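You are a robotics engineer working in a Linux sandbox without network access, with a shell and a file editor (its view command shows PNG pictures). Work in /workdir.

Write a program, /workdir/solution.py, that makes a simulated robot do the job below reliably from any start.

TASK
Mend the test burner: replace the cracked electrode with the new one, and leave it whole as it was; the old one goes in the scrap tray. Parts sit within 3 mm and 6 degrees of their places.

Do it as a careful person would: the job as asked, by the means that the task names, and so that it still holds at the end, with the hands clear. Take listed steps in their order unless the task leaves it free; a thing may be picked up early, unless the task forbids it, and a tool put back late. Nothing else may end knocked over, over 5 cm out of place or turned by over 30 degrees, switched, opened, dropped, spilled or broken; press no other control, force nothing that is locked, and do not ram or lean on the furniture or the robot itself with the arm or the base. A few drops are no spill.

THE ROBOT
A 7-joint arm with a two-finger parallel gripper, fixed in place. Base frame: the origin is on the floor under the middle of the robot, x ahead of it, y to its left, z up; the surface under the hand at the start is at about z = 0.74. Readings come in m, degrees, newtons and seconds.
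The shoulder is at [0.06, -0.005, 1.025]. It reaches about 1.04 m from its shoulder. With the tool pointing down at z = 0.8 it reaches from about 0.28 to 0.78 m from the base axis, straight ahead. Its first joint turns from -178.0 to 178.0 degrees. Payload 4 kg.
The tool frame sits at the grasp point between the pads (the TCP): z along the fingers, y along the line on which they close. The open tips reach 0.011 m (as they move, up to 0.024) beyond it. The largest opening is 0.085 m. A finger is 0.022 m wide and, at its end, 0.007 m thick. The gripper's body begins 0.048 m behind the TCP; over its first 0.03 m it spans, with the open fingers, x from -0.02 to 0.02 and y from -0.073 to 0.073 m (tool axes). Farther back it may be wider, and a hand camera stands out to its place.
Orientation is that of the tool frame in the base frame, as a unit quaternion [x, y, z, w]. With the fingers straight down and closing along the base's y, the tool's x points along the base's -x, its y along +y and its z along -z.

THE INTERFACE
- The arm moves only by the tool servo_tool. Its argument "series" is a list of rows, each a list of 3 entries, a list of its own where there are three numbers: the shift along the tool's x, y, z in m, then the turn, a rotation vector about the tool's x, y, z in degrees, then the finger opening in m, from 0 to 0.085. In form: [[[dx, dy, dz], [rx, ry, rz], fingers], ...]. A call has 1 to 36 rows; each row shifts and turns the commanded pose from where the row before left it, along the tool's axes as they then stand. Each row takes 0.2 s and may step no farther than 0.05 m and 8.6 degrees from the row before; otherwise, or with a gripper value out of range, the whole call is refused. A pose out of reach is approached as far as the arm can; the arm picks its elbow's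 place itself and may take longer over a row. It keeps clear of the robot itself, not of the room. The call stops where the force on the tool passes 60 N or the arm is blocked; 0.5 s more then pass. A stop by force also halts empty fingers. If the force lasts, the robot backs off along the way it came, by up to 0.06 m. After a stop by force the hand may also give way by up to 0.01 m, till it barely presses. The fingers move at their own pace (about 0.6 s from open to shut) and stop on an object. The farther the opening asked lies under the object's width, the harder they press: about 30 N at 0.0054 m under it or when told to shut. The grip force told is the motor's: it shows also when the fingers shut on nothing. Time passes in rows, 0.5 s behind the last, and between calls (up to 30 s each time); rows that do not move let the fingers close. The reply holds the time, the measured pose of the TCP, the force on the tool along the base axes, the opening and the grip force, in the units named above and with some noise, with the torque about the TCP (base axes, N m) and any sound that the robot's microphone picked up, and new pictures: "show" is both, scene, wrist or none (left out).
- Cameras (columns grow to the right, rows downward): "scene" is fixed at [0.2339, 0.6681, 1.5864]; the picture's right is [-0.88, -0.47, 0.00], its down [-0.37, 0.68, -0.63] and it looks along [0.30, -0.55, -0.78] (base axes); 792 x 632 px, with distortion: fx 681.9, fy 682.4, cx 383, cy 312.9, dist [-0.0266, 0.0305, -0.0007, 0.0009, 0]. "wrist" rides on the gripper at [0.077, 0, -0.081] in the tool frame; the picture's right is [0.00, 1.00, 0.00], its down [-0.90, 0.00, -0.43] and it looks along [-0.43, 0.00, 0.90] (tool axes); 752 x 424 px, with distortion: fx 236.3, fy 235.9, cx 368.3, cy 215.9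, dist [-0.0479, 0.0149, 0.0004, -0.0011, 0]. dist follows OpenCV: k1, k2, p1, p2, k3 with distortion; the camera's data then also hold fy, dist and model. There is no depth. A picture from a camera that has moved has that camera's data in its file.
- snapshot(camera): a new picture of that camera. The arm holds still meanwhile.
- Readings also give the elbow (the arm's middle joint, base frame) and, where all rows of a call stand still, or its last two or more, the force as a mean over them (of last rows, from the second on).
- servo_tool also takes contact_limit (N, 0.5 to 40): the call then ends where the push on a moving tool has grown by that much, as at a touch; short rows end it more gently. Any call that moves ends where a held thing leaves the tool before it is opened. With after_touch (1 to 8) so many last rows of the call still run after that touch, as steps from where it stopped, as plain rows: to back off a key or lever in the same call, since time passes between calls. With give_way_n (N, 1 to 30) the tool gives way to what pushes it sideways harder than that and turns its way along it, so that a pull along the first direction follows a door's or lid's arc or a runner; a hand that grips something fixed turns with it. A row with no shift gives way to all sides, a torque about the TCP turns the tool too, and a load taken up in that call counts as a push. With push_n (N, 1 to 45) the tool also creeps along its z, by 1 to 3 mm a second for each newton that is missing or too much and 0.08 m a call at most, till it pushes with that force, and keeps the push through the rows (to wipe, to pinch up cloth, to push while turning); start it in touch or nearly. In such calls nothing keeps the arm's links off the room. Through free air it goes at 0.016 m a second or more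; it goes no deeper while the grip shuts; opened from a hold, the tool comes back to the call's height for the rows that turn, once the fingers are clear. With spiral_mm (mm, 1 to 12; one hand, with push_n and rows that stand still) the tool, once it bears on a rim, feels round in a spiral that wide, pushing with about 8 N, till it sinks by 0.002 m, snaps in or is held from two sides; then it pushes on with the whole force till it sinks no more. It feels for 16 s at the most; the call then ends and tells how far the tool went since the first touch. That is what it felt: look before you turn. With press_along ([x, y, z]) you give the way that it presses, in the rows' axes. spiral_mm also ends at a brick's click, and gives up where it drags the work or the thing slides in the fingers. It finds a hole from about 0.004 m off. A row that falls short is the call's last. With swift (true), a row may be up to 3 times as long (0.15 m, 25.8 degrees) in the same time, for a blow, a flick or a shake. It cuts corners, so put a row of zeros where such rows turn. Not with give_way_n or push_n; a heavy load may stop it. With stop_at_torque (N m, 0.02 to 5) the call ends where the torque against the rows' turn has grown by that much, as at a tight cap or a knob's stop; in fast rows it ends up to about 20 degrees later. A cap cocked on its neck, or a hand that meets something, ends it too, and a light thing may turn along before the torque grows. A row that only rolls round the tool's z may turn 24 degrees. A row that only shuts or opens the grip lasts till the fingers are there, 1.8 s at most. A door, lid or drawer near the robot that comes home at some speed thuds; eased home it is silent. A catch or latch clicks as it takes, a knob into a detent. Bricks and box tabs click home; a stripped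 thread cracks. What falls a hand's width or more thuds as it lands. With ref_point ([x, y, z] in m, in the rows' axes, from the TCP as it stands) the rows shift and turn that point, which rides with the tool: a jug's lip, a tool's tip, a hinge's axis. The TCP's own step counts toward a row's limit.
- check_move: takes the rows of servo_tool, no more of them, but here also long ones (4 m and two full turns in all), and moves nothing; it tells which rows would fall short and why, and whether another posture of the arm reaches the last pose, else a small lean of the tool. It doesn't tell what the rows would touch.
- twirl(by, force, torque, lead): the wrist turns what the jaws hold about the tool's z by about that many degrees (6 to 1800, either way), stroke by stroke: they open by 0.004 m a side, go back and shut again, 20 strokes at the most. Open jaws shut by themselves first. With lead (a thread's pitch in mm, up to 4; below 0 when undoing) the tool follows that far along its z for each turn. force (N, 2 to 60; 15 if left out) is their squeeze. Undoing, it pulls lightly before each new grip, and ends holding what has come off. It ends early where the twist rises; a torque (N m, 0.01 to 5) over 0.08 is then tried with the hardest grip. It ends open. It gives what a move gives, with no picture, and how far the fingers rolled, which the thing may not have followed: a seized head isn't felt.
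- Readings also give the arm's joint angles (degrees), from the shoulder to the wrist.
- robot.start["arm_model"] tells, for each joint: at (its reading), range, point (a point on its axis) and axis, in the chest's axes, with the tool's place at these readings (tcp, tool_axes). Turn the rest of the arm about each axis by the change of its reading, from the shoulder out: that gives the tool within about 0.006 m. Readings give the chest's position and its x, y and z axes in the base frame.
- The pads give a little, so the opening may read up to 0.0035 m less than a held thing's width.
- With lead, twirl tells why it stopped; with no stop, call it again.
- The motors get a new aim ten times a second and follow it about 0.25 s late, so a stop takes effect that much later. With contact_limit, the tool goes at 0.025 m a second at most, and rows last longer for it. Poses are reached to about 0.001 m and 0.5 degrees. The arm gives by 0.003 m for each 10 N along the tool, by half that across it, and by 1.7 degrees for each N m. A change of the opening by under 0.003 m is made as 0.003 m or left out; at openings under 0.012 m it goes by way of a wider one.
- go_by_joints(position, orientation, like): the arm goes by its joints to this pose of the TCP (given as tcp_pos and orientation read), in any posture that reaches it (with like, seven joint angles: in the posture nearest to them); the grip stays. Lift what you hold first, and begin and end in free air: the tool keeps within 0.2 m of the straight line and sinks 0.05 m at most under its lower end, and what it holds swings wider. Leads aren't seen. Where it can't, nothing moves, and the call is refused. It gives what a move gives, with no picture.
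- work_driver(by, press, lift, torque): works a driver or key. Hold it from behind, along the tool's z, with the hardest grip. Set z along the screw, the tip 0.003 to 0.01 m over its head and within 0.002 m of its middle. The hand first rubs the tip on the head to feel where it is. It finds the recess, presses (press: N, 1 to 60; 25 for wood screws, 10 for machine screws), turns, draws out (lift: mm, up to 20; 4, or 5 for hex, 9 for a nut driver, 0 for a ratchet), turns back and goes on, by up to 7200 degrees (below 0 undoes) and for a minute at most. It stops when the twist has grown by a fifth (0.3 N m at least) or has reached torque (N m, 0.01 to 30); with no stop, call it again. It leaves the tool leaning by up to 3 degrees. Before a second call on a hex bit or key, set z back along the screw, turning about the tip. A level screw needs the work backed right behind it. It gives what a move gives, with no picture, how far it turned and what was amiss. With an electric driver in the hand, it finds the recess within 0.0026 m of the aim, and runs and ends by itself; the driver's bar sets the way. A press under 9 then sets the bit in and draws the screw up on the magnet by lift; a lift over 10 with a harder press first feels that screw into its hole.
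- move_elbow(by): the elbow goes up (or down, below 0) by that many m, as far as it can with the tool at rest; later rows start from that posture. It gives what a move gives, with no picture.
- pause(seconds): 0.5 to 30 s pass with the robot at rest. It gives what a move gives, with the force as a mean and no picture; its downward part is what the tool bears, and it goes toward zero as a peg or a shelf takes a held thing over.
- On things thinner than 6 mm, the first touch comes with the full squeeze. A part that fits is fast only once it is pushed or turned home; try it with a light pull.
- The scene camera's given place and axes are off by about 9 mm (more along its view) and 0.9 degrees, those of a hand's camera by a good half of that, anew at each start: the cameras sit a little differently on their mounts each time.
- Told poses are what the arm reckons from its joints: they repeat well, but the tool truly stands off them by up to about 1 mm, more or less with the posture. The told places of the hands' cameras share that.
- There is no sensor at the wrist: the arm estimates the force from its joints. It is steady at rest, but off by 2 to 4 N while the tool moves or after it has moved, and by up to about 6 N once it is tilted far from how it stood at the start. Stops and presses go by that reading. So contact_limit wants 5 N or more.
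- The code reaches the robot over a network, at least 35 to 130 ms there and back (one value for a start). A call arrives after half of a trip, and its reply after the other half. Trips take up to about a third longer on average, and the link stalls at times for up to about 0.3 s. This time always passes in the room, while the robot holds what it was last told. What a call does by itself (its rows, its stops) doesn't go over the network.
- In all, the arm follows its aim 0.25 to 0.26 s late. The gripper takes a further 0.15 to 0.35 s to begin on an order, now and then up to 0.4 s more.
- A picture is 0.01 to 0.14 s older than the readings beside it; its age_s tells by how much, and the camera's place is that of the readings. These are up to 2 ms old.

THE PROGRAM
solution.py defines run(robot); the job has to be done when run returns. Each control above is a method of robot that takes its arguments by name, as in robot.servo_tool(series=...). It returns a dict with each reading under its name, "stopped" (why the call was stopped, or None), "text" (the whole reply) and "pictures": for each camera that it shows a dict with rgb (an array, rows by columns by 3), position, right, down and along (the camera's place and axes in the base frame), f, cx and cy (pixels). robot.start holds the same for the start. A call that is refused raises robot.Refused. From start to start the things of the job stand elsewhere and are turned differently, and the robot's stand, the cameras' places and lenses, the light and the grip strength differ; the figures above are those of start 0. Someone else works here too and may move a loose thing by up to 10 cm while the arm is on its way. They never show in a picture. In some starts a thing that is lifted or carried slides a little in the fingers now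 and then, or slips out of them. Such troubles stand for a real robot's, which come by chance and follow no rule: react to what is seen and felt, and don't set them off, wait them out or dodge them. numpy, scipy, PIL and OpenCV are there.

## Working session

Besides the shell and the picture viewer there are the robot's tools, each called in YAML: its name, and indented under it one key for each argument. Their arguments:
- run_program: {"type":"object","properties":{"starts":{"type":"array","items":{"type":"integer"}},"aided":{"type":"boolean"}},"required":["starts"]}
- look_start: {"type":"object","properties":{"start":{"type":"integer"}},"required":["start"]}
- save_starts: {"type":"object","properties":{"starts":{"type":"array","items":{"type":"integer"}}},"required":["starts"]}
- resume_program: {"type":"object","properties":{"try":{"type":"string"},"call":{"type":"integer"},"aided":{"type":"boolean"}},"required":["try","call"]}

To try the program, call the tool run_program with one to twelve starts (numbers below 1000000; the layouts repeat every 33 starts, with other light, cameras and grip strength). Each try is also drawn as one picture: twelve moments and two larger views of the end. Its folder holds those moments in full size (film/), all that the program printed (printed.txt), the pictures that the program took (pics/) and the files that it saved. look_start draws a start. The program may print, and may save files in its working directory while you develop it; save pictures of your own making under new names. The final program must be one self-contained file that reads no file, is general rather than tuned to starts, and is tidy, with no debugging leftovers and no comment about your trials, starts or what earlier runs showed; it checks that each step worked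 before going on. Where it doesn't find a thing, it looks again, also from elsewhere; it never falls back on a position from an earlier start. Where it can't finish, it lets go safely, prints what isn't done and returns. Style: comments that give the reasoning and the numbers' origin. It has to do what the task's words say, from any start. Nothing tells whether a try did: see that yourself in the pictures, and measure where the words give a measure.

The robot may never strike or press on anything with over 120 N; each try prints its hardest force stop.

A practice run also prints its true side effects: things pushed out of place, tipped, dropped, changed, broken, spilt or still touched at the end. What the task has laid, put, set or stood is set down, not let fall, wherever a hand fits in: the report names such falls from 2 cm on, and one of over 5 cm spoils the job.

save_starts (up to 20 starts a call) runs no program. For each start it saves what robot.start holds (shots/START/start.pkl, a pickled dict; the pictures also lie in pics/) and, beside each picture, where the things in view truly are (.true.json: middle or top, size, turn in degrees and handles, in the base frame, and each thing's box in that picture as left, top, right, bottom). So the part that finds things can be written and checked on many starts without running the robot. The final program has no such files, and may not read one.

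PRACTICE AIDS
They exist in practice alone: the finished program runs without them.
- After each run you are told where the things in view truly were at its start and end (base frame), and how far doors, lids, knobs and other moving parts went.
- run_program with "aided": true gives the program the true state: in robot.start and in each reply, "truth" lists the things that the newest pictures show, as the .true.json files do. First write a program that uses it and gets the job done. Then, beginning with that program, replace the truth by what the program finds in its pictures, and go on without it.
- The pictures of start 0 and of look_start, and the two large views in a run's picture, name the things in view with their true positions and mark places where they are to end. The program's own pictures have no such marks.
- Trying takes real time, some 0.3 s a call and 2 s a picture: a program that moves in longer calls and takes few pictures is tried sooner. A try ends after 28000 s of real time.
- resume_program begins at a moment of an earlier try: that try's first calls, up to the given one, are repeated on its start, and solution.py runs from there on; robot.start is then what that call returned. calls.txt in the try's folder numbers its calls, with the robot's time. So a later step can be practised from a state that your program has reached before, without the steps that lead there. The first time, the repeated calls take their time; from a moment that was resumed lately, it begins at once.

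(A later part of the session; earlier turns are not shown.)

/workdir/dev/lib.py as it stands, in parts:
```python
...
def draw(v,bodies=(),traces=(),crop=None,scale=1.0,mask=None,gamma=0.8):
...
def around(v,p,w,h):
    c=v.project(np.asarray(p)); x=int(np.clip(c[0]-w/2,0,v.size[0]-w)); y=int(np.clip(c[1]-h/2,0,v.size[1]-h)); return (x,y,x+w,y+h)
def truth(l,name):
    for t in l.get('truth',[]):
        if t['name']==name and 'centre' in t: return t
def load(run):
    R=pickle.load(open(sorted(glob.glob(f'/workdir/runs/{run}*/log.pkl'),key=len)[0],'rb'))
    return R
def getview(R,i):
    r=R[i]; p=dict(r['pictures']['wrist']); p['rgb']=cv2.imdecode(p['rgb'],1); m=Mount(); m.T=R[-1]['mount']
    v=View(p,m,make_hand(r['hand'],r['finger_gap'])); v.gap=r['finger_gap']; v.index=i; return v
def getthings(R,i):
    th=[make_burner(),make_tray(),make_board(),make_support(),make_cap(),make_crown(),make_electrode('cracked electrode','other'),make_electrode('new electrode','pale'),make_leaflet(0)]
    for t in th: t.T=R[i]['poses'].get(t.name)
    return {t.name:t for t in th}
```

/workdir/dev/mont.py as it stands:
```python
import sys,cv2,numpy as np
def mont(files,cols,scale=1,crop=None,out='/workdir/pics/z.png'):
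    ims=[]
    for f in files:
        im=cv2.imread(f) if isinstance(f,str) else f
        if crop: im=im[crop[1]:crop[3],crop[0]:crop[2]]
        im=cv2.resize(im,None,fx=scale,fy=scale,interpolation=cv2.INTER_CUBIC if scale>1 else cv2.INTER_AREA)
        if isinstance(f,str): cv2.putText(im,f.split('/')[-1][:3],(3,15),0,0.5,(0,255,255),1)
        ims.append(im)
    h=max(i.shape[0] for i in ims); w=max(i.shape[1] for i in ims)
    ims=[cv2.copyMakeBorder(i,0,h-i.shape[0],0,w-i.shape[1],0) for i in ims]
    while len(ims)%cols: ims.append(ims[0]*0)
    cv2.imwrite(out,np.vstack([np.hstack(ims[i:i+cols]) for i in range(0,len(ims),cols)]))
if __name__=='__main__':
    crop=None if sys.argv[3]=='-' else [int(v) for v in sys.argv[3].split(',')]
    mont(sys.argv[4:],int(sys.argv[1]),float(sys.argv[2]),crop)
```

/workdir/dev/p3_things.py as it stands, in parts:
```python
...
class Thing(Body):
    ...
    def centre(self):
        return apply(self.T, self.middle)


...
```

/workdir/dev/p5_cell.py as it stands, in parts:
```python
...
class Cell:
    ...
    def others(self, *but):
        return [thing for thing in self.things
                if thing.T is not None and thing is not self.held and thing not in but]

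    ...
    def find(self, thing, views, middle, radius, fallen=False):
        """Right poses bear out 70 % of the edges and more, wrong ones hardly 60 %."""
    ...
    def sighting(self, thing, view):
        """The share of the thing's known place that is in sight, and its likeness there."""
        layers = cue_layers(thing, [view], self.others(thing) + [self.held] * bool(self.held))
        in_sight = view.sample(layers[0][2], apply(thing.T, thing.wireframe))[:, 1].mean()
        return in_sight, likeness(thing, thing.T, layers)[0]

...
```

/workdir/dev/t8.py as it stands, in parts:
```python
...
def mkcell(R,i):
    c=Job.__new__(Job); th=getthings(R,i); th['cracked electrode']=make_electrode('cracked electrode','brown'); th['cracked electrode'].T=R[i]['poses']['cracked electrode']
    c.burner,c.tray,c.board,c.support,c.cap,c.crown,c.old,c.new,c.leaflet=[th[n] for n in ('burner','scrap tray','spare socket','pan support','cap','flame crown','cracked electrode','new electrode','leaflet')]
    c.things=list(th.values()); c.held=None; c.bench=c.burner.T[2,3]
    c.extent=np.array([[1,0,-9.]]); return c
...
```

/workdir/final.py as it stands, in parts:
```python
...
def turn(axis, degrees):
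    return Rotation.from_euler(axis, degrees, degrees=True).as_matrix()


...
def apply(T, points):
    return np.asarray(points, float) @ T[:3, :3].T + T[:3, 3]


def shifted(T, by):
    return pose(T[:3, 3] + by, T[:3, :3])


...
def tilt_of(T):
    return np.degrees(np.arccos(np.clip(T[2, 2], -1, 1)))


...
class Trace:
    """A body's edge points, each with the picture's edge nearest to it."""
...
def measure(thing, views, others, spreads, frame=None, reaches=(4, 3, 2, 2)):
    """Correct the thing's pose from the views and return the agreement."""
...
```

View /workdir/pics/z.png

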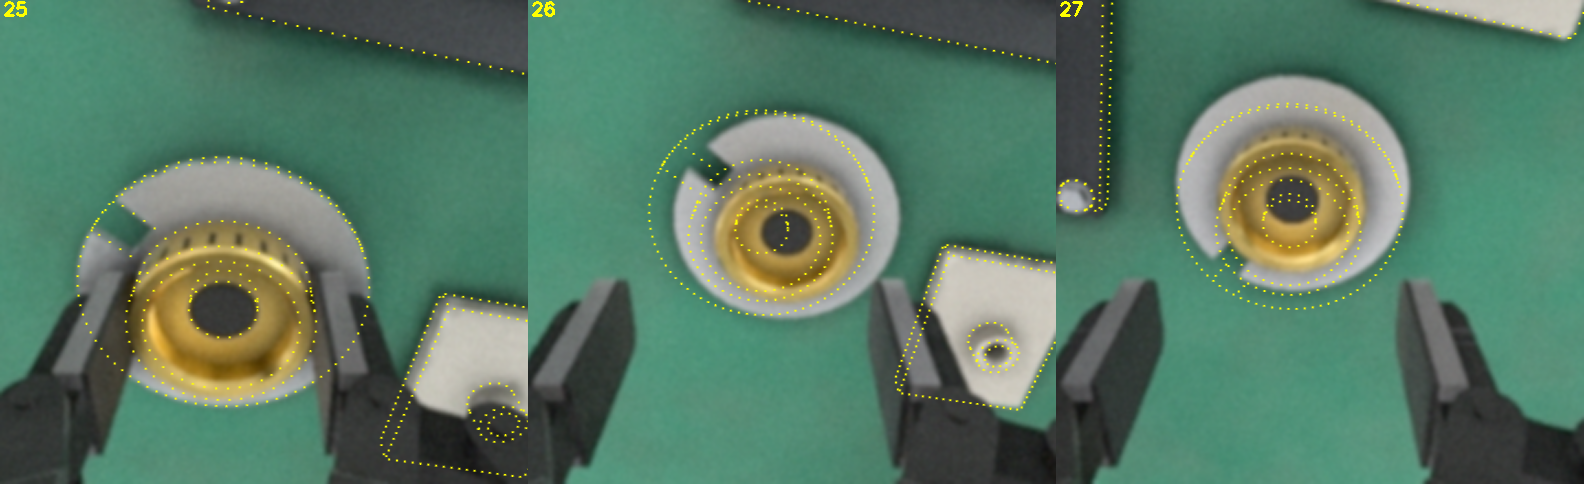

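```bash
cd /workdir/dev; cat > rel.py <<'E'
from lib import *
import glob
for run in sorted(sum((glob.glob(f'/workdir/runs/{p}_start*') for p in sys.argv[1:]),[])):
    n=run.split('/')[-1]
    try: R=load(n)
    except: continue
    for i in range(1,len(R)-1):
        if R[i-1]['held'] and not R[i]['held']:
            nm=R[i-1]['held']; 
            if 'elec' in nm: continue
            tn={'cap':'enamel cap'}.get(nm,nm)
            a,b,c=[truth(R[k],tn) for k in (i-1,i,i+1)]
            P=R[i]['poses'][nm]
            if not(a and b and c) or P is None: continue
            H=R[i]['hand']; d=(np.array(b['centre'])-a['centre'])*1000
            seat=np.linalg.norm(P[:2,3]-R[i]['poses']['burner'][:2,3])<0.01
            if seat: continue
            H0=R[i-1]['hand']; dh=(H[:3,3]-H0[:3,3])*1000
            e=(d-dh); e[2]=0; m=(e@H[:3,:3])[:2]
            if 'crown' in nm or np.abs(m).max()>1.6: print(n,nm,i,'moved in tool xy',m,'then',(np.array(c['centre'])-b['centre'])*1000,'yaw',a['yaw'],b['yaw'],c['yaw'],'tilt',a['tilt'],b['tilt'],'inhand',apply(R[i-1]['in_hand'],[0,0,.029])*1000,'lean',round(180-tilt_of(H0),1))
E
python3 rel.py 013 014 015; grep -h -A1 "lowered" ../runs/01[45]*/log.txt | grep -B1 -A0 "" | grep lowered | awk '{print $NF,$0}' | grep -v "uvz=\[ *-\?[0-9]\.[0-9]* " | cut -c1-200 | head -0; cat ../runs/015_start14/calls.txt | sed -n 68,80p
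```

```text
013_start1 flame crown 26 moved in tool xy [0.09 0.41] then [0. 0. 0.] yaw -150.0 -150.0 -150.0 tilt 1 0 inhand [-0.08 -0.17 17.36] lean 0.6
013_start12 flame crown 26 moved in tool xy [0.04 0.44] then [0. 0. 0.] yaw 165.0 165.0 165.0 tilt 0 0 inhand [ 0.36  0.05 17.51] lean 0.2
014_start10 flame crown 26 moved in tool xy [ 0.58 -1.06] then [0. 0. 0.] yaw 180.0 180.0 180.0 tilt 0 0 inhand [-0.16  0.   17.48] lean 0.2
014_start19 flame crown 26 moved in tool xy [ 0.72 -0.06] then [0. 0. 0.] yaw 180.0 179.0 179.0 tilt 0 0 inhand [ 0.18  0.04 17.57] lean 0.1
014_start2 pan support 12 moved in tool xy [1.77 0.27] then [0. 0. 0.] yaw -45.0 -45.0 -45.0 tilt 0 0 inhand [-0.16  0.06 42.54] lean 0.3
014_start2 flame crown 26 moved in tool xy [ 1.36 -9.26] then [0. 0. 0.] yaw -180.0 -178.0 -178.0 tilt 1 0 inhand [ 0.42  0.18 16.95] lean 0.5
014_start8 flame crown 26 moved in tool xy [-0.7  -0.18] then [0. 0. 0.] yaw 135.0 135.0 135.0 tilt 0 0 inhand [ 0.31  0.26 17.46] lean 0.3
014_start9 flame crown 26 moved in tool xy [0.71 0.36] then [0. 0. 0.] yaw -165.0 -164.0 -164.0 tilt 0 0 inhand [-0.43 -0.02 16.87] lean 0.3
015_start11 flame crown 26 moved in tool xy [-0.18 -0.41] then [0. 0. 0.] yaw 180.0 180.0 180.0 tilt 0 0 inhand [ 0.03 -0.04 16.71] lean 0.2
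015_start14 flame crown 26 moved in tool xy [-1.75  9.26] then [0. 0. 0.] yaw 150.0 150.0 150.0 tilt 1 0 inhand [-0.78 -0.15 16.15] lean 0.9
015_start15 flame crown 26 moved in tool xy [-0.98  8.36] then [0. 0. 0.] yaw -180.0 -180.0 -180.0 tilt 1 0 inhand [-0.16 -0.21 16.18] lean 0.3
015_start18 flame crown 26 moved in tool xy [-2.46  9.17] then [0. 0. 0.] yaw -165.0 -163.0 -163.0 tilt 0 0 inhand [ 0.06  0.01 15.94] lean 0.2
015_start20 flame crown 26 moved in tool xy [ 0.1  -0.42] then [0. 0. 0.] yaw 179.0 180.0 180.0 tilt 1 0 inhand [ 0.78  0.04 15.84] lean 0.2
015_start24 pan support 12 moved in tool xy [-0.36 -6.07] then [0. 0. 0.] yaw -45.0 -45.0 -45.0 tilt 0 0 inhand [ 0.31 -0.11 40.25] lean 0.1
015_start24 flame crown 28 moved in tool xy [0.4  0.37] then [0. 0. 0.] yaw -165.0 -165.0 -165.0 tilt 0 0 inhand [ 0.15 -0.07 15.24] lean 0.5
015_start26 flame crown 26 moved in tool xy [0.46 0.78] then [0. 0. 0.] yaw 135.0 135.0 135.0 tilt 1 0 inhand [-0.36 -0.01 15.93] lean 0.5
015_start28 flame crown 26 moved in tool xy [0.13 1.13] then [0. 0. 0.] yaw -165.0 -164.0 -164.0 tilt 0 0 inhand [ 0.3  -0.17 15.95] lean 0.2
68 177.3 s servo_tool
69 178.0 s servo_tool
70 184.4 s servo_tool
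71 185.2 s servo_tool
72 186.3 s servo_tool
73 188.8 s servo_tool
74 190.8 s servo_tool
75 192.9 s servo_tool
76 193.7 s servo_tool
77 197.3 s servo_tool
78 198.1 s servo_tool
79 200.4 s servo_tool
80 203.4 s servo_tool
```

```bash
cd /workdir; cat > solution.py <<'E'
import numpy as np
def run(robot):
    def say(tag,r):
        t=[t for t in r.get('truth',[]) if t['name']=='flame crown']
        print(tag,r['tcp_pos'],r['finger_gap'],r['force'],r['ft_torque'],t and (t[0]['centre'],t[0]['tilt']))
    z=[0,0,0]
    say('start',robot.start)
    say('look',robot.servo_tool(series=[[z,z,0.0]],show='both'))
    say('open',robot.servo_tool(series=[[z,z,0.0596]]*5,show='both'))
    say('up',robot.servo_tool(series=[[[0,0,-0.003],z,0.0596]]*2,show='both'))
    say('up',robot.servo_tool(series=[[[0,0,-0.008],z,0.0596]]*4,show='wrist'))
E
```

```text
(no output)
```

resume_program:
  try: "015_start14"
  call: 73
  aided: true

```text
start 14: the program ran to its end; ended at 194 s after 4 calls; force stops 0; side effects: none; picture: runs/017_start14/film.png
truly, at the start (base frame, m): new electrode middle [0.597, 0.132, 0.759], turned -71.0 degrees; flame crown middle [0.52, 0.2, 0.789], turned 180.0 degrees; enamel cap middle [0.52, 0.2, 0.807], turned -90.0 degrees; pan support middle [0.52, 0.2, 0.801], turned -90.0 degrees; cracked electrode middle [0.489, 0.2, 0.792], turned -90.0 degrees; scrap tray top [0.57, 0.5, 0.746], turned -90.0 degrees
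truly, at the end (base frame, m): new electrode middle [0.597, 0.132, 0.759], turned -71.0 degrees; flame crown middle [0.477, 0.041, 0.757], turned 150.0 degrees; enamel cap middle [0.479, 0.36, 0.747], turned -95.0 degrees; pan support middle [0.38, 0.36, 0.771], turned -90.0 degrees; cracked electrode middle [0.489, 0.2, 0.792], turned -90.0 degrees; scrap tray top [0.57, 0.5, 0.746], turned -90.0 degrees; electrode board middle [0.57, 0.0, 0.749], turned -90.0 degrees; leaflet middle [0.804, 0.151, 0.873], turned -102.0 degrees
start [0.4695, 0.0416, 0.7853] 0.0456 [-1.6, 0.6, 1.5] [0.01, -0.19, 0.28] ([0.47, 0.041, 0.757], 1)
look [0.4696, 0.0416, 0.7853] 0.0456 [-1.5, 0.6, 1.3] [0.0, -0.17, 0.28] ([0.47, 0.041, 0.757], 1)
open [0.4686, 0.0412, 0.7853] 0.0596 [-1.3, -0.2, 0.9] [0.06, -0.21, 0.26] ([0.477, 0.041, 0.757], 3)
up [0.4698, 0.0404, 0.7914] 0.0596 [-1.0, -0.1, 0.0] [0.08, -0.09, -0.04] ([0.478, 0.041, 0.757], 0)
up [0.4687, 0.0402, 0.8233] 0.0596 [-0.7, -0.7, 0.7] [0.09, -0.06, 0.07] ([0.477, 0.041, 0.757], 0)
```

```bash
cd /workdir; ls runs/017_start14/pics; python3 - <<'E'
import cv2,glob,sys
sys.path.insert(0,'dev')
from mont import mont
fs=sorted(glob.glob('runs/017_start14/pics/*wrist.png'))[-4:-1]
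mont([cv2.resize(cv2.imread(f)[140:340,250:490],None,fx=2.2,fy=2.2,interpolation=cv2.INTER_CUBIC) for f in fs],3)
E
```

```text
094_scene.json
094_scene.png
094_wrist.json
094_wrist.png
095_scene.json
095_scene.png
095_wrist.json
095_wrist.png
096_scene.json
096_scene.png
096_wrist.json
096_wrist.png
097_wrist.json
097_wrist.png
```

View /workdir/pics/z.png

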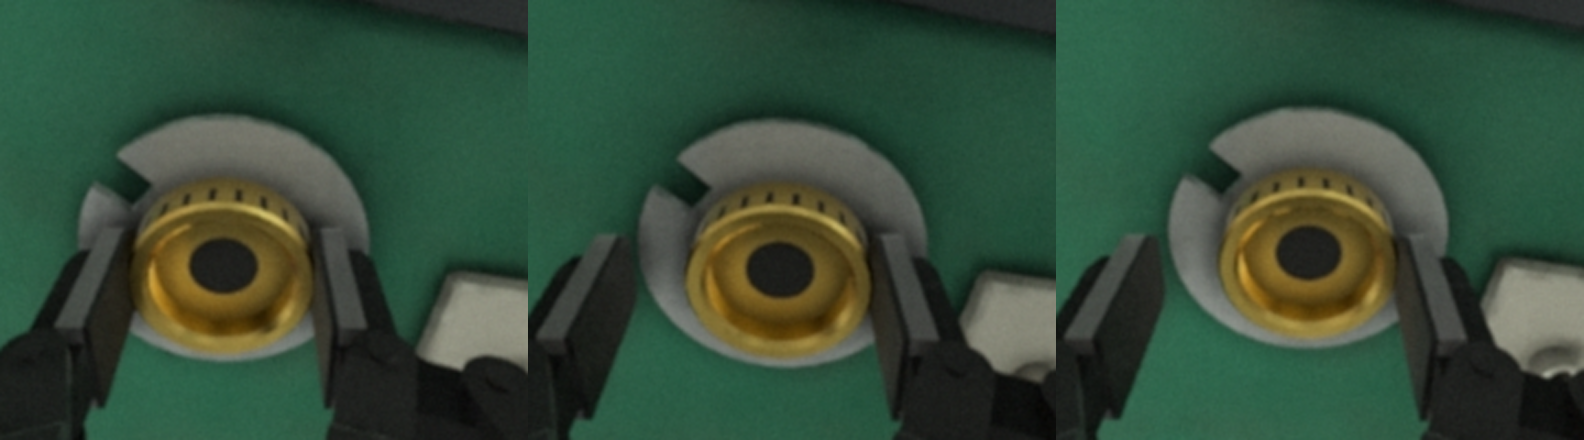

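```bash
cd /workdir; cat > solution.py <<'E'
import numpy as np
def run(robot):
    def say(tag,r):
        t=[t for t in r.get('truth',[]) if t['name']=='flame crown']
        print(tag,r['tcp_pos'],r['finger_gap'],r['force'],r['ft_torque'],t and (t[0]['centre'],t[0]['tilt']))
    z=[0,0,0]
    say('open1',robot.servo_tool(series=[[z,z,0.0486]]*4,show='wrist'))
    say('open2',robot.servo_tool(series=[[z,z,0.0526]]*4,show='wrist'))
    say('open3',robot.servo_tool(series=[[z,z,0.0596]]*4,show='wrist'))
    say('open4',robot.servo_tool(series=[[z,z,0.075]]*4,show='wrist'))
    say('up',robot.servo_tool(series=[[[0,0,-0.008],z,0.075]]*4,show='wrist'))
E
```

```text
(no output)
```

resume_program:
  try: "015_start14"
  call: 73
  aided: true

```text
start 14: the program ran to its end; ended at 197 s after 5 calls; force stops 0; side effects: none; picture: runs/018_start14/film.png
truly, at the start (base frame, m): new electrode middle [0.597, 0.132, 0.759], turned -71.0 degrees; flame crown middle [0.52, 0.2, 0.789], turned 180.0 degrees; enamel cap middle [0.52, 0.2, 0.807], turned -90.0 degrees; pan support middle [0.52, 0.2, 0.801], turned -90.0 degrees; cracked electrode middle [0.489, 0.2, 0.792], turned -90.0 degrees; scrap tray top [0.57, 0.5, 0.746], turned -90.0 degrees
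truly, at the end (base frame, m): new electrode middle [0.597, 0.132, 0.759], turned -71.0 degrees; flame crown middle [0.472, 0.041, 0.757], turned 150.0 degrees; enamel cap middle [0.479, 0.36, 0.747], turned -95.0 degrees; pan support middle [0.38, 0.36, 0.771], turned -90.0 degrees; cracked electrode middle [0.489, 0.2, 0.792], turned -90.0 degrees; scrap tray top [0.57, 0.5, 0.746], turned -90.0 degrees; electrode board middle [0.57, 0.0, 0.749], turned -90.0 degrees; leaflet middle [0.804, 0.151, 0.873], turned -102.0 degrees
open1 [0.4696, 0.0416, 0.7854] 0.0488 [-1.1, 0.7, 1.2] [0.02, -0.2, 0.29] ([0.472, 0.041, 0.757], 0)
open2 [0.4696, 0.0416, 0.7854] 0.0528 [-1.1, 0.7, 0.9] [0.01, -0.17, 0.28] ([0.472, 0.041, 0.757], 0)
open3 [0.4696, 0.0416, 0.7854] 0.0596 [-1.2, 0.7, 0.9] [0.02, -0.19, 0.28] ([0.472, 0.041, 0.757], 0)
open4 [0.4695, 0.0417, 0.7854] 0.0748 [-1.2, 0.7, 0.9] [0.01, -0.19, 0.28] ([0.472, 0.041, 0.757], 0)
up [0.4696, 0.0405, 0.8174] 0.0748 [-0.8, 0.4, -0.1] [-0.17, -0.21, 0.14] ([0.472, 0.041, 0.757], 0)
```

```bash
cd /workdir/dev; python3 - <<'E'
from lib import *
ims=[]
for run,idx in (('015_start14',(32,33,34,39,40,41,46,47,48)),('015_start28',(31,32,33)),('015_start20',(30,31,32,37,38,39))):
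    R=load(run)
    for i in idx:
        if not R[i]['held']: continue
        v=getview(R,i); th=getthings(R,min(i+1,len(R)-1)); p=th[R[i]['held']]
        p.T=v.hand.T@(R[i+1]['in_hand'] if R[i+1]['held'] else R[i]['in_hand'])
        crop=around(v,p.centre(),50,60)
        t=Trace(v,p,[v.hand],2)
        im=draw(v,[],[t],crop=crop,scale=5); cv2.putText(im,f'{run[9:]}:{i}',(3,15),0,0.6,(0,255,255),2); ims.append(im)
mont(ims,6)
E
```

```text
(no output)
```

View /workdir/pics/z.png

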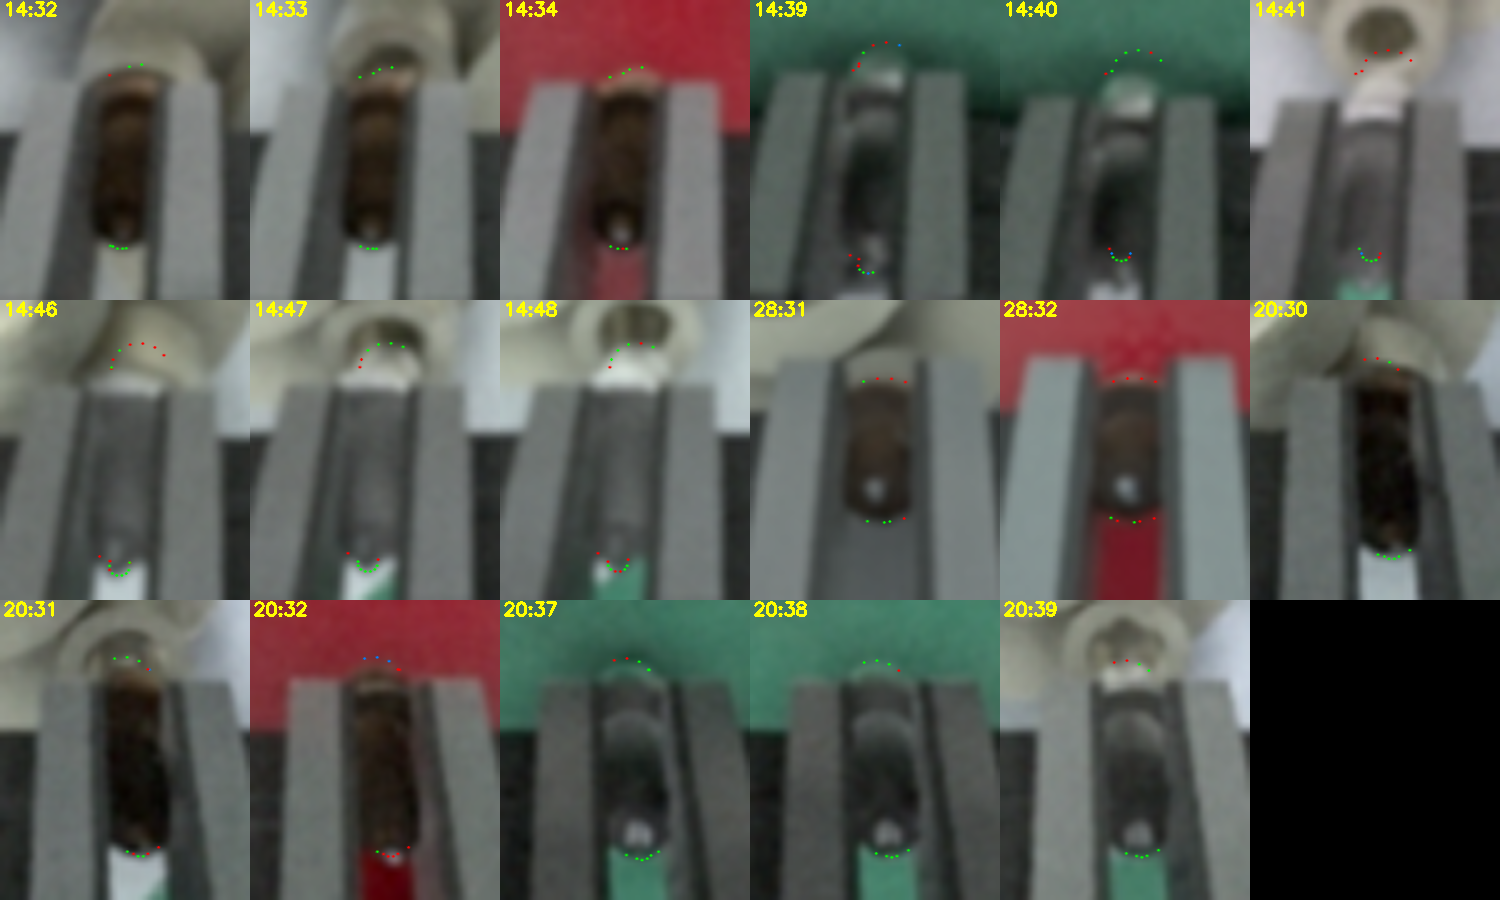

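```bash
cd /workdir; awk '/TRANSFER new electrode/{f=1} /TRANSFER flame crown on_seat/{f=0} f' runs/015_start14/log.txt | cut -c1-230; echo; awk '/TRANSFER cracked electrode/{f=1} /TRANSFER new electrode/{f=0} f' runs/015_start18/log.txt | cut -c1-230
```

```text
 249.0 c103 p36    === TRANSFER new electrode on_seat cpu=61
 249.0 c103 p36     plan rel yaw=166 lean=0 aside=4.0 depth=8.0 strain=0.27
 249.0 c103 p36     pick
 253.6 c105 p37       measure new electrode [37] 0.85 uvz=[ 77.09 -68.29  -0.15] yaw=-0.2 tilt=0.0 moved=[-0.14 -0.06 -0.02]   ERR=[-0.06 -0.34  0.82] true yaw=-71.0 tilt=0
 256.1 c107 p38       measure new electrode [38] 0.92 uvz=[ 77.06 -68.59  -0.15] yaw=-0.2 tilt=0.1 moved=[-0.01 -0.31 -0.  ]   ERR=[-0.07 -0.65  0.82] true yaw=-71.0 tilt=0
 262.2 c111 p39      grip new electrode [39] 0.30 uvz=[ 77.75 -68.53   0.06] yaw=0.3 tilt=0.1 inhand waist=[-3.19  0.1  17.4 ] gap=0.0076  ERR=[ 0.63 -0.61  0.03] true yaw=-71.0 tilt=1
 263.8 c112 p39     place
 264.6 c113 p40      grip new electrode [40] 0.40 0.45 0.55 0.20 uvz=[ 77.76 -68.18   0.97] yaw=0.2 tilt=1.3 inhand waist=[-3.46  0.07 23.34] gap=0.0076  ERR=[ 0.05 -0.26 -5.06] true yaw=-71.0 tilt=1
 271.2 c115 p41      grip new electrode [41] 0.40 0.15 0.20 0.29 uvz=[-31.91  -1.33  55.48] yaw=0.4 tilt=1.6 inhand waist=[-3.79  0.2  23.29] gap=0.0076  ERR=[-0.77 -0.69 -5.56] true yaw=-71.0 tilt=1
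 271.2 c115 p41      measure burner [41] 0.78 uvz=[0. 0. 0.] yaw=0.0 tilt=0.0 moved=[-0.1  -0.14 -0.24]  
 276.7 c117 p41      lowered to uvz=[-31.09  -0.14  32.8 ] yaw=0.0 tilt=0.1 height=-4.2 force [-0.9 -0.7  3.8]
 280.8 c119 p41     inspect
 286.0 c122 p43      measure new electrode [42, 43] 0.75 uvz=[-30.87  -0.29  28.7 ] yaw=0.0 tilt=0.4 moved=[ 0.15 -0.16  0.13]   ERR=[-0.36 -0.63 -3.33] true yaw=-74.0 tilt=0
 286.0 c122 p43    === TRANSFER new electrode on_seat cpu=64
 286.0 c122 p43     plan rel yaw=110 lean=0 aside=-0.0 depth=8.0 strain=0.44
 286.0 c122 p43     pick
 291.8 c124 p44       measure new electrode [44] 0.50 uvz=[-30.89   0.    28.71] yaw=0.0 tilt=0.4 moved=[-0.02  0.29  0.  ]   ERR=[-0.38 -0.34 -3.32] true yaw=-74.0 tilt=0
 294.2 c126 p45       measure new electrode [45] 0.81 uvz=[-31.78   1.23  28.72] yaw=0.0 tilt=0.4 moved=[-0.9   1.23  0.01]   ERR=[-1.27  0.89 -3.31] true yaw=-74.0 tilt=0
 300.2 c130 p46      grip new electrode [46] 0.55 uvz=[-32.38   0.92  28.96] yaw=-0.0 tilt=0.5 inhand waist=[-0.81 -0.1  16.68] gap=0.008  ERR=[-1.86  0.62 -4.07] true yaw=-74.0 tilt=0
 302.2 c131 p46     place
 303.0 c132 p47      grip new electrode [47] 0.75 0.38 0.45 0.50 uvz=[-32.37   1.58  45.85] yaw=-0.1 tilt=0.5 inhand waist=[-0.98 -0.26 16.55] gap=0.008  ERR=[-1.65  1.02 -3.18] true yaw=-74.0 tilt=0
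 304.9 c134 p48      grip new electrode [48] 0.60 0.55 0.57 0.36 uvz=[-31.    -0.39  55.53] yaw=-0.2 tilt=0.5 inhand waist=[-1.03 -0.24 16.54] gap=0.008  ERR=[-1.25  2.06 -3.5 ] true yaw=-74.0 tilt=0
 304.9 c134 p48      measure burner [48] 0.82 uvz=[0. 0. 0.] yaw=0.0 tilt=0.0 moved=[ 0.2   0.37 -0.42]  
 310.3 c136 p48      lowered to uvz=[-30.79   0.38  32.66] yaw=-0.0 tilt=0.1 height=-3.7 force [-3.8  1.7  5.4]
 314.8 c138 p48     inspect
 320.0 c141 p50      measure new electrode [49, 50] 0.68 uvz=[-30.94   0.22  29.02] yaw=0.1 tilt=0.6 moved=[ 1.29 -1.65  0.04]   ERR=[-0.15  0.7  -3.01] true yaw=-73.0 tilt=0

 209.3 c82  p29    === TRANSFER cracked electrode in_tray cpu=59
 209.3 c82  p29     plan rel yaw=130 lean=30 aside=0.0 depth=8.0 strain=0.66
 209.3 c82  p29     pick
 217.3 c85  p30       measure cracked electrode [30] 0.85 uvz=[-31.17   0.14  32.99] yaw=0.0 tilt=0.0 moved=[-0.22 -0.02 -0.01]   ERR=[-0.57  0.77  0.46] true yaw=-45.0 tilt=0
 219.2 c87  p31       measure cracked electrode [31] 0.90 uvz=[-30.47  -0.12  32.96] yaw=0.0 tilt=0.0 moved=[ 0.68  0.32 -0.03]   ERR=[0.11 1.09 0.43] true yaw=-45.0 tilt=0
 225.5 c91  p32      grip cracked electrode [32] 0.40 uvz=[-31.08   0.21  32.27] yaw=0.0 tilt=0.3 inhand waist=[-0.65 -0.03 16.82] gap=0.008  ERR=[ 0.55 -0.13 -1.26] true yaw=-45.0 tilt=0
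 227.6 c92  p32     place
 228.4 c93  p33      grip cracked electrode [33] 0.35 0.35 0.25 0.00 uvz=[-31.18   0.41  49.4 ] yaw=-0.0 tilt=0.7 inhand waist=[-0.75 -0.02 16.84] gap=0.008  ERR=[-0.52 -0.04 -0.13] true yaw=-45.0 tilt=0
 235.4 c95  p34      grip cracked electrode [34] 0.40 0.40 0.30 0.25 uvz=[ 50.36 300.39  46.02] yaw=60.1 tilt=0.5 inhand waist=[-0.65  0.01 16.97] gap=0.008  ERR=[ 0.46 -0.49 -0.51] true yaw=15.0 tilt=1
 235.4 c95  p34      LOCATE scrap tray
 245.2 c99  p36        measure scrap tray [35, 36] 0.60 uvz=[ 57.95 299.66  -0.62] yaw=-0.7 tilt=0.3 moved=[-0.14 -1.35 -0.62]   ERR=[ 5.1   5.39 -0.15] true yaw=-45.0 tilt=0
 245.2 c99  p36        measure scrap tray [35, 36] 0.82 uvz=[ 50.5  299.92  -0.69] yaw=0.1 tilt=0.2 moved=[ 6.43 -0.48 -0.69]   ERR=[-0.33  0.26 -0.22] true yaw=-45.0 tilt=0
 245.2 c99  p36        measure scrap tray [35, 36] 0.66 uvz=[ 70.74 280.16   0.42] yaw=89.8 tilt=0.2 moved=[-1.18 -0.18  0.42]   ERR=[28.06  0.57  0.89] true yaw=-45.0 tilt=0
 245.2 c99  p36       choose scrap tray True uvz=[ 50.5  299.92  -0.69] yaw=0.1 tilt=0.2  ERR=[-0.33  0.26 -0.22] true yaw=-45.0 tilt=0
 245.2 c99  p36      SETBACK place the cracked electrode cannot be set down as it is held
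 245.2 c99  p36    free_hand
 245.2 c99  p36     place
 250.1 c100 p37      grip cracked electrode [37] 0.10 0.20 0.15 0.00 uvz=[-41.89 210.64  48.91] yaw=132.4 tilt=30.9 inhand waist=[-0.87 -0.   16.94] gap=0.008  ERR=[ 0.7  -0.29 -0.38] true yaw=80.0 tilt=30
 258.1 c103 p38      grip cracked electrode [38] 0.25 0.40 0.40 0.40 uvz=[-134.14  274.92    7.83] yaw=117.4 tilt=0.7 inhand waist=[-2.81 -0.02 19.32] gap=0.008  ERR=[ 0.95 -1.01 -3.7 ] true yaw=72.0 tilt=1
 261.7 c105 p38      lowered to uvz=[-133.87  276.01    0.  ] yaw=117.4 tilt=0.0 height=-4.1 force [ 1.2 -1.9  3. ]
 265.7 c107 p38    LOCATE cracked electrode
 276.4 c111 p40      measure cracked electrode [39, 40] 0.89 uvz=[-133.13  277.76   -0.08] yaw=-41.9 tilt=0.0 moved=[ 1.48 -0.79 -0.08]   ERR=[-0.19  0.51  0.39] true yaw=72.0 tilt=0
 276.4 c111 p40      measure cracked electrode [39, 40] 0.58 uvz=[ 17.22 255.35  16.38] yaw=-133.2 tilt=101.0 moved=[ 2.86 -2.97  0.01]   ERR=[121.19 110.33  -6.37] true yaw=72.0 tilt=0
 276.4 c111 p40     choose cracked electrode True uvz=[-133.13  277.76   -0.08] yaw=-41.9 tilt=0.0  ERR=[-0.19  0.51  0.39] true yaw=72.0 tilt=0
 276.4 c111 p40    === TRANSFER cracked electrode in_tray cpu=68
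 276.4 c111 p40     plan rel yaw=120 lean=30 aside=0.0 depth=8.0 strain=0.64
 276.4 c111 p40     pick
 286.8 c114 p41       measure cracked electrode [41] 1.00 uvz=[-133.26  278.01   -0.1 ] yaw=-41.9 tilt=0.0 moved=[-0.27  0.1  -0.01]   ERR=[-0.46  0.61  0.38] true yaw=72.0 tilt=0
 288.8 c116 p42       measure cracked electrode [42] 0.88 uvz=[-133.    278.22   -0.13] yaw=-41.9 tilt=0.0 moved=[ 0.03  0.33 -0.03]   ERR=[-0.43  0.93  0.34] true yaw=72.0 tilt=0
 295.2 c120 p43      grip cracked electrode [43] 0.35 uvz=[-133.32  278.12   -0.23] yaw=-41.9 tilt=0.2 inhand waist=[-0.78  0.   16.52] gap=0.008  ERR=[0.47 0.62 0.25] true yaw=72.0 tilt=0
 296.9 c121 p43     place
 297.7 c122 p44      grip cracked electrode [44] 0.40 0.40 0.45 0.35 uvz=[-133.45  278.45    7.3 ] yaw=-41.9 tilt=0.8 inhand waist=[-0.91  0.   16.55] gap=0.008  ERR=[ 0.33 -0.11 -0.23] true yaw=72.0 tilt=0
 304.0 c124 p45      grip cracked electrode [45] 0.35 0.50 0.40 0.30 uvz=[ 50.33 300.11  12.82] yaw=-1.9 tilt=0.8 inhand waist=[-2.47  0.   19.13] gap=0.008  ERR=[-0.37 -0.54 -3.71] true yaw=112.0 tilt=0
 307.5 c126 p45      lowered to uvz=[ 50.25 299.85   5.36] yaw=-1.9 tilt=0.8 height=-2.5 force [-0.5 -2.1  6.1]
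 312.1 c128 p45     inspect
 318.2 c131 p47      measure cracked electrode [46, 47] 0.76 uvz=[ 51.83 300.65   3.09] yaw=-1.8 tilt=1.0 moved=[0.12 0.58 0.22]   ERR=[ 0.49  0.62 -2.44] true yaw=111.0 tilt=0
```

```bash
cd /workdir/dev; cat t8.py | head -30; python3 - <<'E'
from t8 import *
import glob
for run in sorted(glob.glob('/workdir/runs/01[345]_start*')):
    n=run.split('/')[-1]
    try: R=load(n)
    except: continue
    for i in range(1,len(R)-1):
        if R[i]['held']=='cracked electrode':
            P=R[i]['poses']
            if P['scrap tray'] is None or np.linalg.norm(P['scrap tray'][:2,3]-P['cracked electrode'][:2,3])>0.06: continue
            c=mkcell(R,i); v=getview(R,i); T0=c.tray.T; out=[]
            for d in (0,0.005,0.01,0.02,0.04):
                l=[]
                for a in (0,90,180,270):
                    c.tray.T=shifted(T0,turn('z',a+20)[:,0]*d); s=c.sighting(c.tray,v)[1]
                    m=measure(c.tray,[v],c.others(c.tray)+[c.held],ON_A_TOP); l.append((s,m))
                out.append(np.max(l,0))
            print(n,i,*out)
E
```

```text
from lib import *
def mkcell(R,i):
    c=Job.__new__(Job); th=getthings(R,i); th['cracked electrode']=make_electrode('cracked electrode','brown'); th['cracked electrode'].T=R[i]['poses']['cracked electrode']
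    c.burner,c.tray,c.board,c.support,c.cap,c.crown,c.old,c.new,c.leaflet=[th[n] for n in ('burner','scrap tray','spare socket','pan support','cap','flame crown','cracked electrode','new electrode','leaflet')]
    c.things=list(th.values()); c.held=None; c.bench=c.burner.T[2,3]
    c.extent=np.array([[1,0,-9.]]); return c
if __name__=='__main__':
  R=load('011')
  for ii in ([25,26],[27,28],[29,30]):
    c=mkcell(R,ii[0]); V=[getview(R,i) for i in ii]; t=c.crown; t.T=None; t0=time.time()
    ok=c.find(t,V,np.array([.5,.15,.74]),0.2,True)
    print(ok,time.time()-t0); 
    if ok: print(t.centre()*1000,tilt_of(t.T),measure(t,V,c.others(t),ASKEW),t.clearance(c.others(t),c.bench,.01,-.01))Traceback (most recent call last):
  File "<stdin>", line 16, in <module>
  File "/workdir/dev/p4_vision.py", line 309, in measure
    traces = [Trace(view, thing, others + [view.hand], reach) for view in views]
              ~~~~~^^^^^^^^^^^^^^^^^^^^^^^^^^^^^^^^^^^^^^^^^^
  File "/workdir/dev/p4_vision.py", line 215, in __init__
    if other.solids:
       ^^^^^^^^^^^^
AttributeError: 'NoneType' object has no attribute 'solids'
```

```bash
cd /workdir/dev; sed -i "s/c.things=list(th.values()); c.held=None;/c.things=list(th.values()); c.held=th.get(R[i]['held']);/" t8.py; python3 - <<'E'
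from t8 import *
import glob
for run in sorted(glob.glob('/workdir/runs/01[345]_start*')):
    n=run.split('/')[-1]
    try: R=load(n)
    except: continue
    for i in range(1,len(R)-1):
        if R[i]['held']=='cracked electrode':
            P=R[i]['poses']
            if P['scrap tray'] is None or np.linalg.norm(P['scrap tray'][:2,3]-P['cracked electrode'][:2,3])>0.06: continue
            c=mkcell(R,i); v=getview(R,i); T0=c.tray.T; out=[]
            for d in (0,0.005,0.01,0.02,0.04):
                l=[]
                for a in (0,90,180,270):
                    c.tray.T=shifted(T0,turn('z',a+20)[:,0]*d); s=c.sighting(c.tray,v)[1]
                    m=measure(c.tray,[v],c.others(c.tray)+[c.held],ON_A_TOP); l.append((s,m))
                out.append(np.max(l,0))
            c.tray.T=shifted(T0,[.05,.05,0]); f=c.find(c.tray,[v],T0[:3,3],0.13)
            print(n,i,*out,f,(c.tray.T-T0)[:3,3]*1000)
E
```

```text
013_start1 32 [0.96 0.97] [0.95 0.67] [0.59 0.26] [0.11 0.33] [0.   0.25] True [-0.24  0.27 -0.83]
013_start12 32 [1.   0.86] [1.   0.84] [0.56 0.57] [0.47 0.59] [0.05 0.24] True [-2.04 -0.03 -0.71]
014_start10 32 [0.98 0.98] [1.   0.98] [0.6  0.55] [0.33 0.4 ] [0.01 0.23] True [ 2.58 -1.12  0.  ]
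014_start19 32 [0.96 0.99] [0.98 0.98] [0.86 0.49] [0.33 0.43] [0.01 0.27] True [ 1.93 -2.06  0.08]
014_start2 34 [0.96 0.91] [0.95 0.94] [0.5 0.6] [0.03 0.5 ] [0.   0.26] True [ 0.12 -0.66 -1.11]
014_start8 32 [0.13 0.16] [0.14 0.16] [0.13 0.15] [0.09 0.19] [0.6  0.46] True [-20.74  18.84  -1.16]
014_start8 33 [0.99 0.97] [0.95 0.66] [0.5  0.73] [0.13 0.28] [0.02 0.41] True [0.53 0.1  0.08]
014_start9 32 [0.96 0.97] [0.94 0.97] [0.51 0.73] [0.07 0.49] [0.   0.26] True [ 0.27 -0.04 -1.18]
015_start11 32 [0.96 0.98] [0.95 0.51] [0.55 0.58] [0.07 0.42] [0.   0.21] True [ 0.2  -0.37 -1.06]
015_start14 34 [0.93 0.98] [0.99 0.97] [0.54 0.64] [0.2  0.29] [0.01 0.27] True [ 0.46 -0.4  -1.  ]
015_start15 34 [0.94 0.99] [0.95 1.  ] [0.48 0.78] [0.05 0.56] [0.   0.34] True [-0.39  0.16 -0.98]
015_start18 34 [0.82 1.  ] [0.94 1.  ] [0.5  0.57] [0.13 0.48] [0.01 0.36] True [ 0.22 -0.7  -1.44]
015_start18 45 [0.92 0.97] [1.   0.62] [0.53 0.66] [0.05 0.45] [-0.    0.39] True [-0.14 -0.22 -0.19]
015_start20 32 [1.   0.99] [0.97 0.55] [0.68 0.3 ] [0.06 0.46] [0.   0.37] True [ 0.17 -0.09 -1.  ]
015_start24 34 [0.96 0.99] [0.98 0.69] [0.57 0.46] [0.03 0.64] [0.   0.38] True [ 0.09 -0.18 -1.07]
015_start26 32 [0.98 0.94] [0.96 0.95] [0.67 0.59] [0.15 0.38] [0.01 0.33] True [-0.6   0.02 -1.53]
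015_start28 32 [0.97 0.97] [0.95 0.96] [0.47 0.84] [0.06 0.59] [0.   0.36] True [-0.74 -0.27 -1.74]
```

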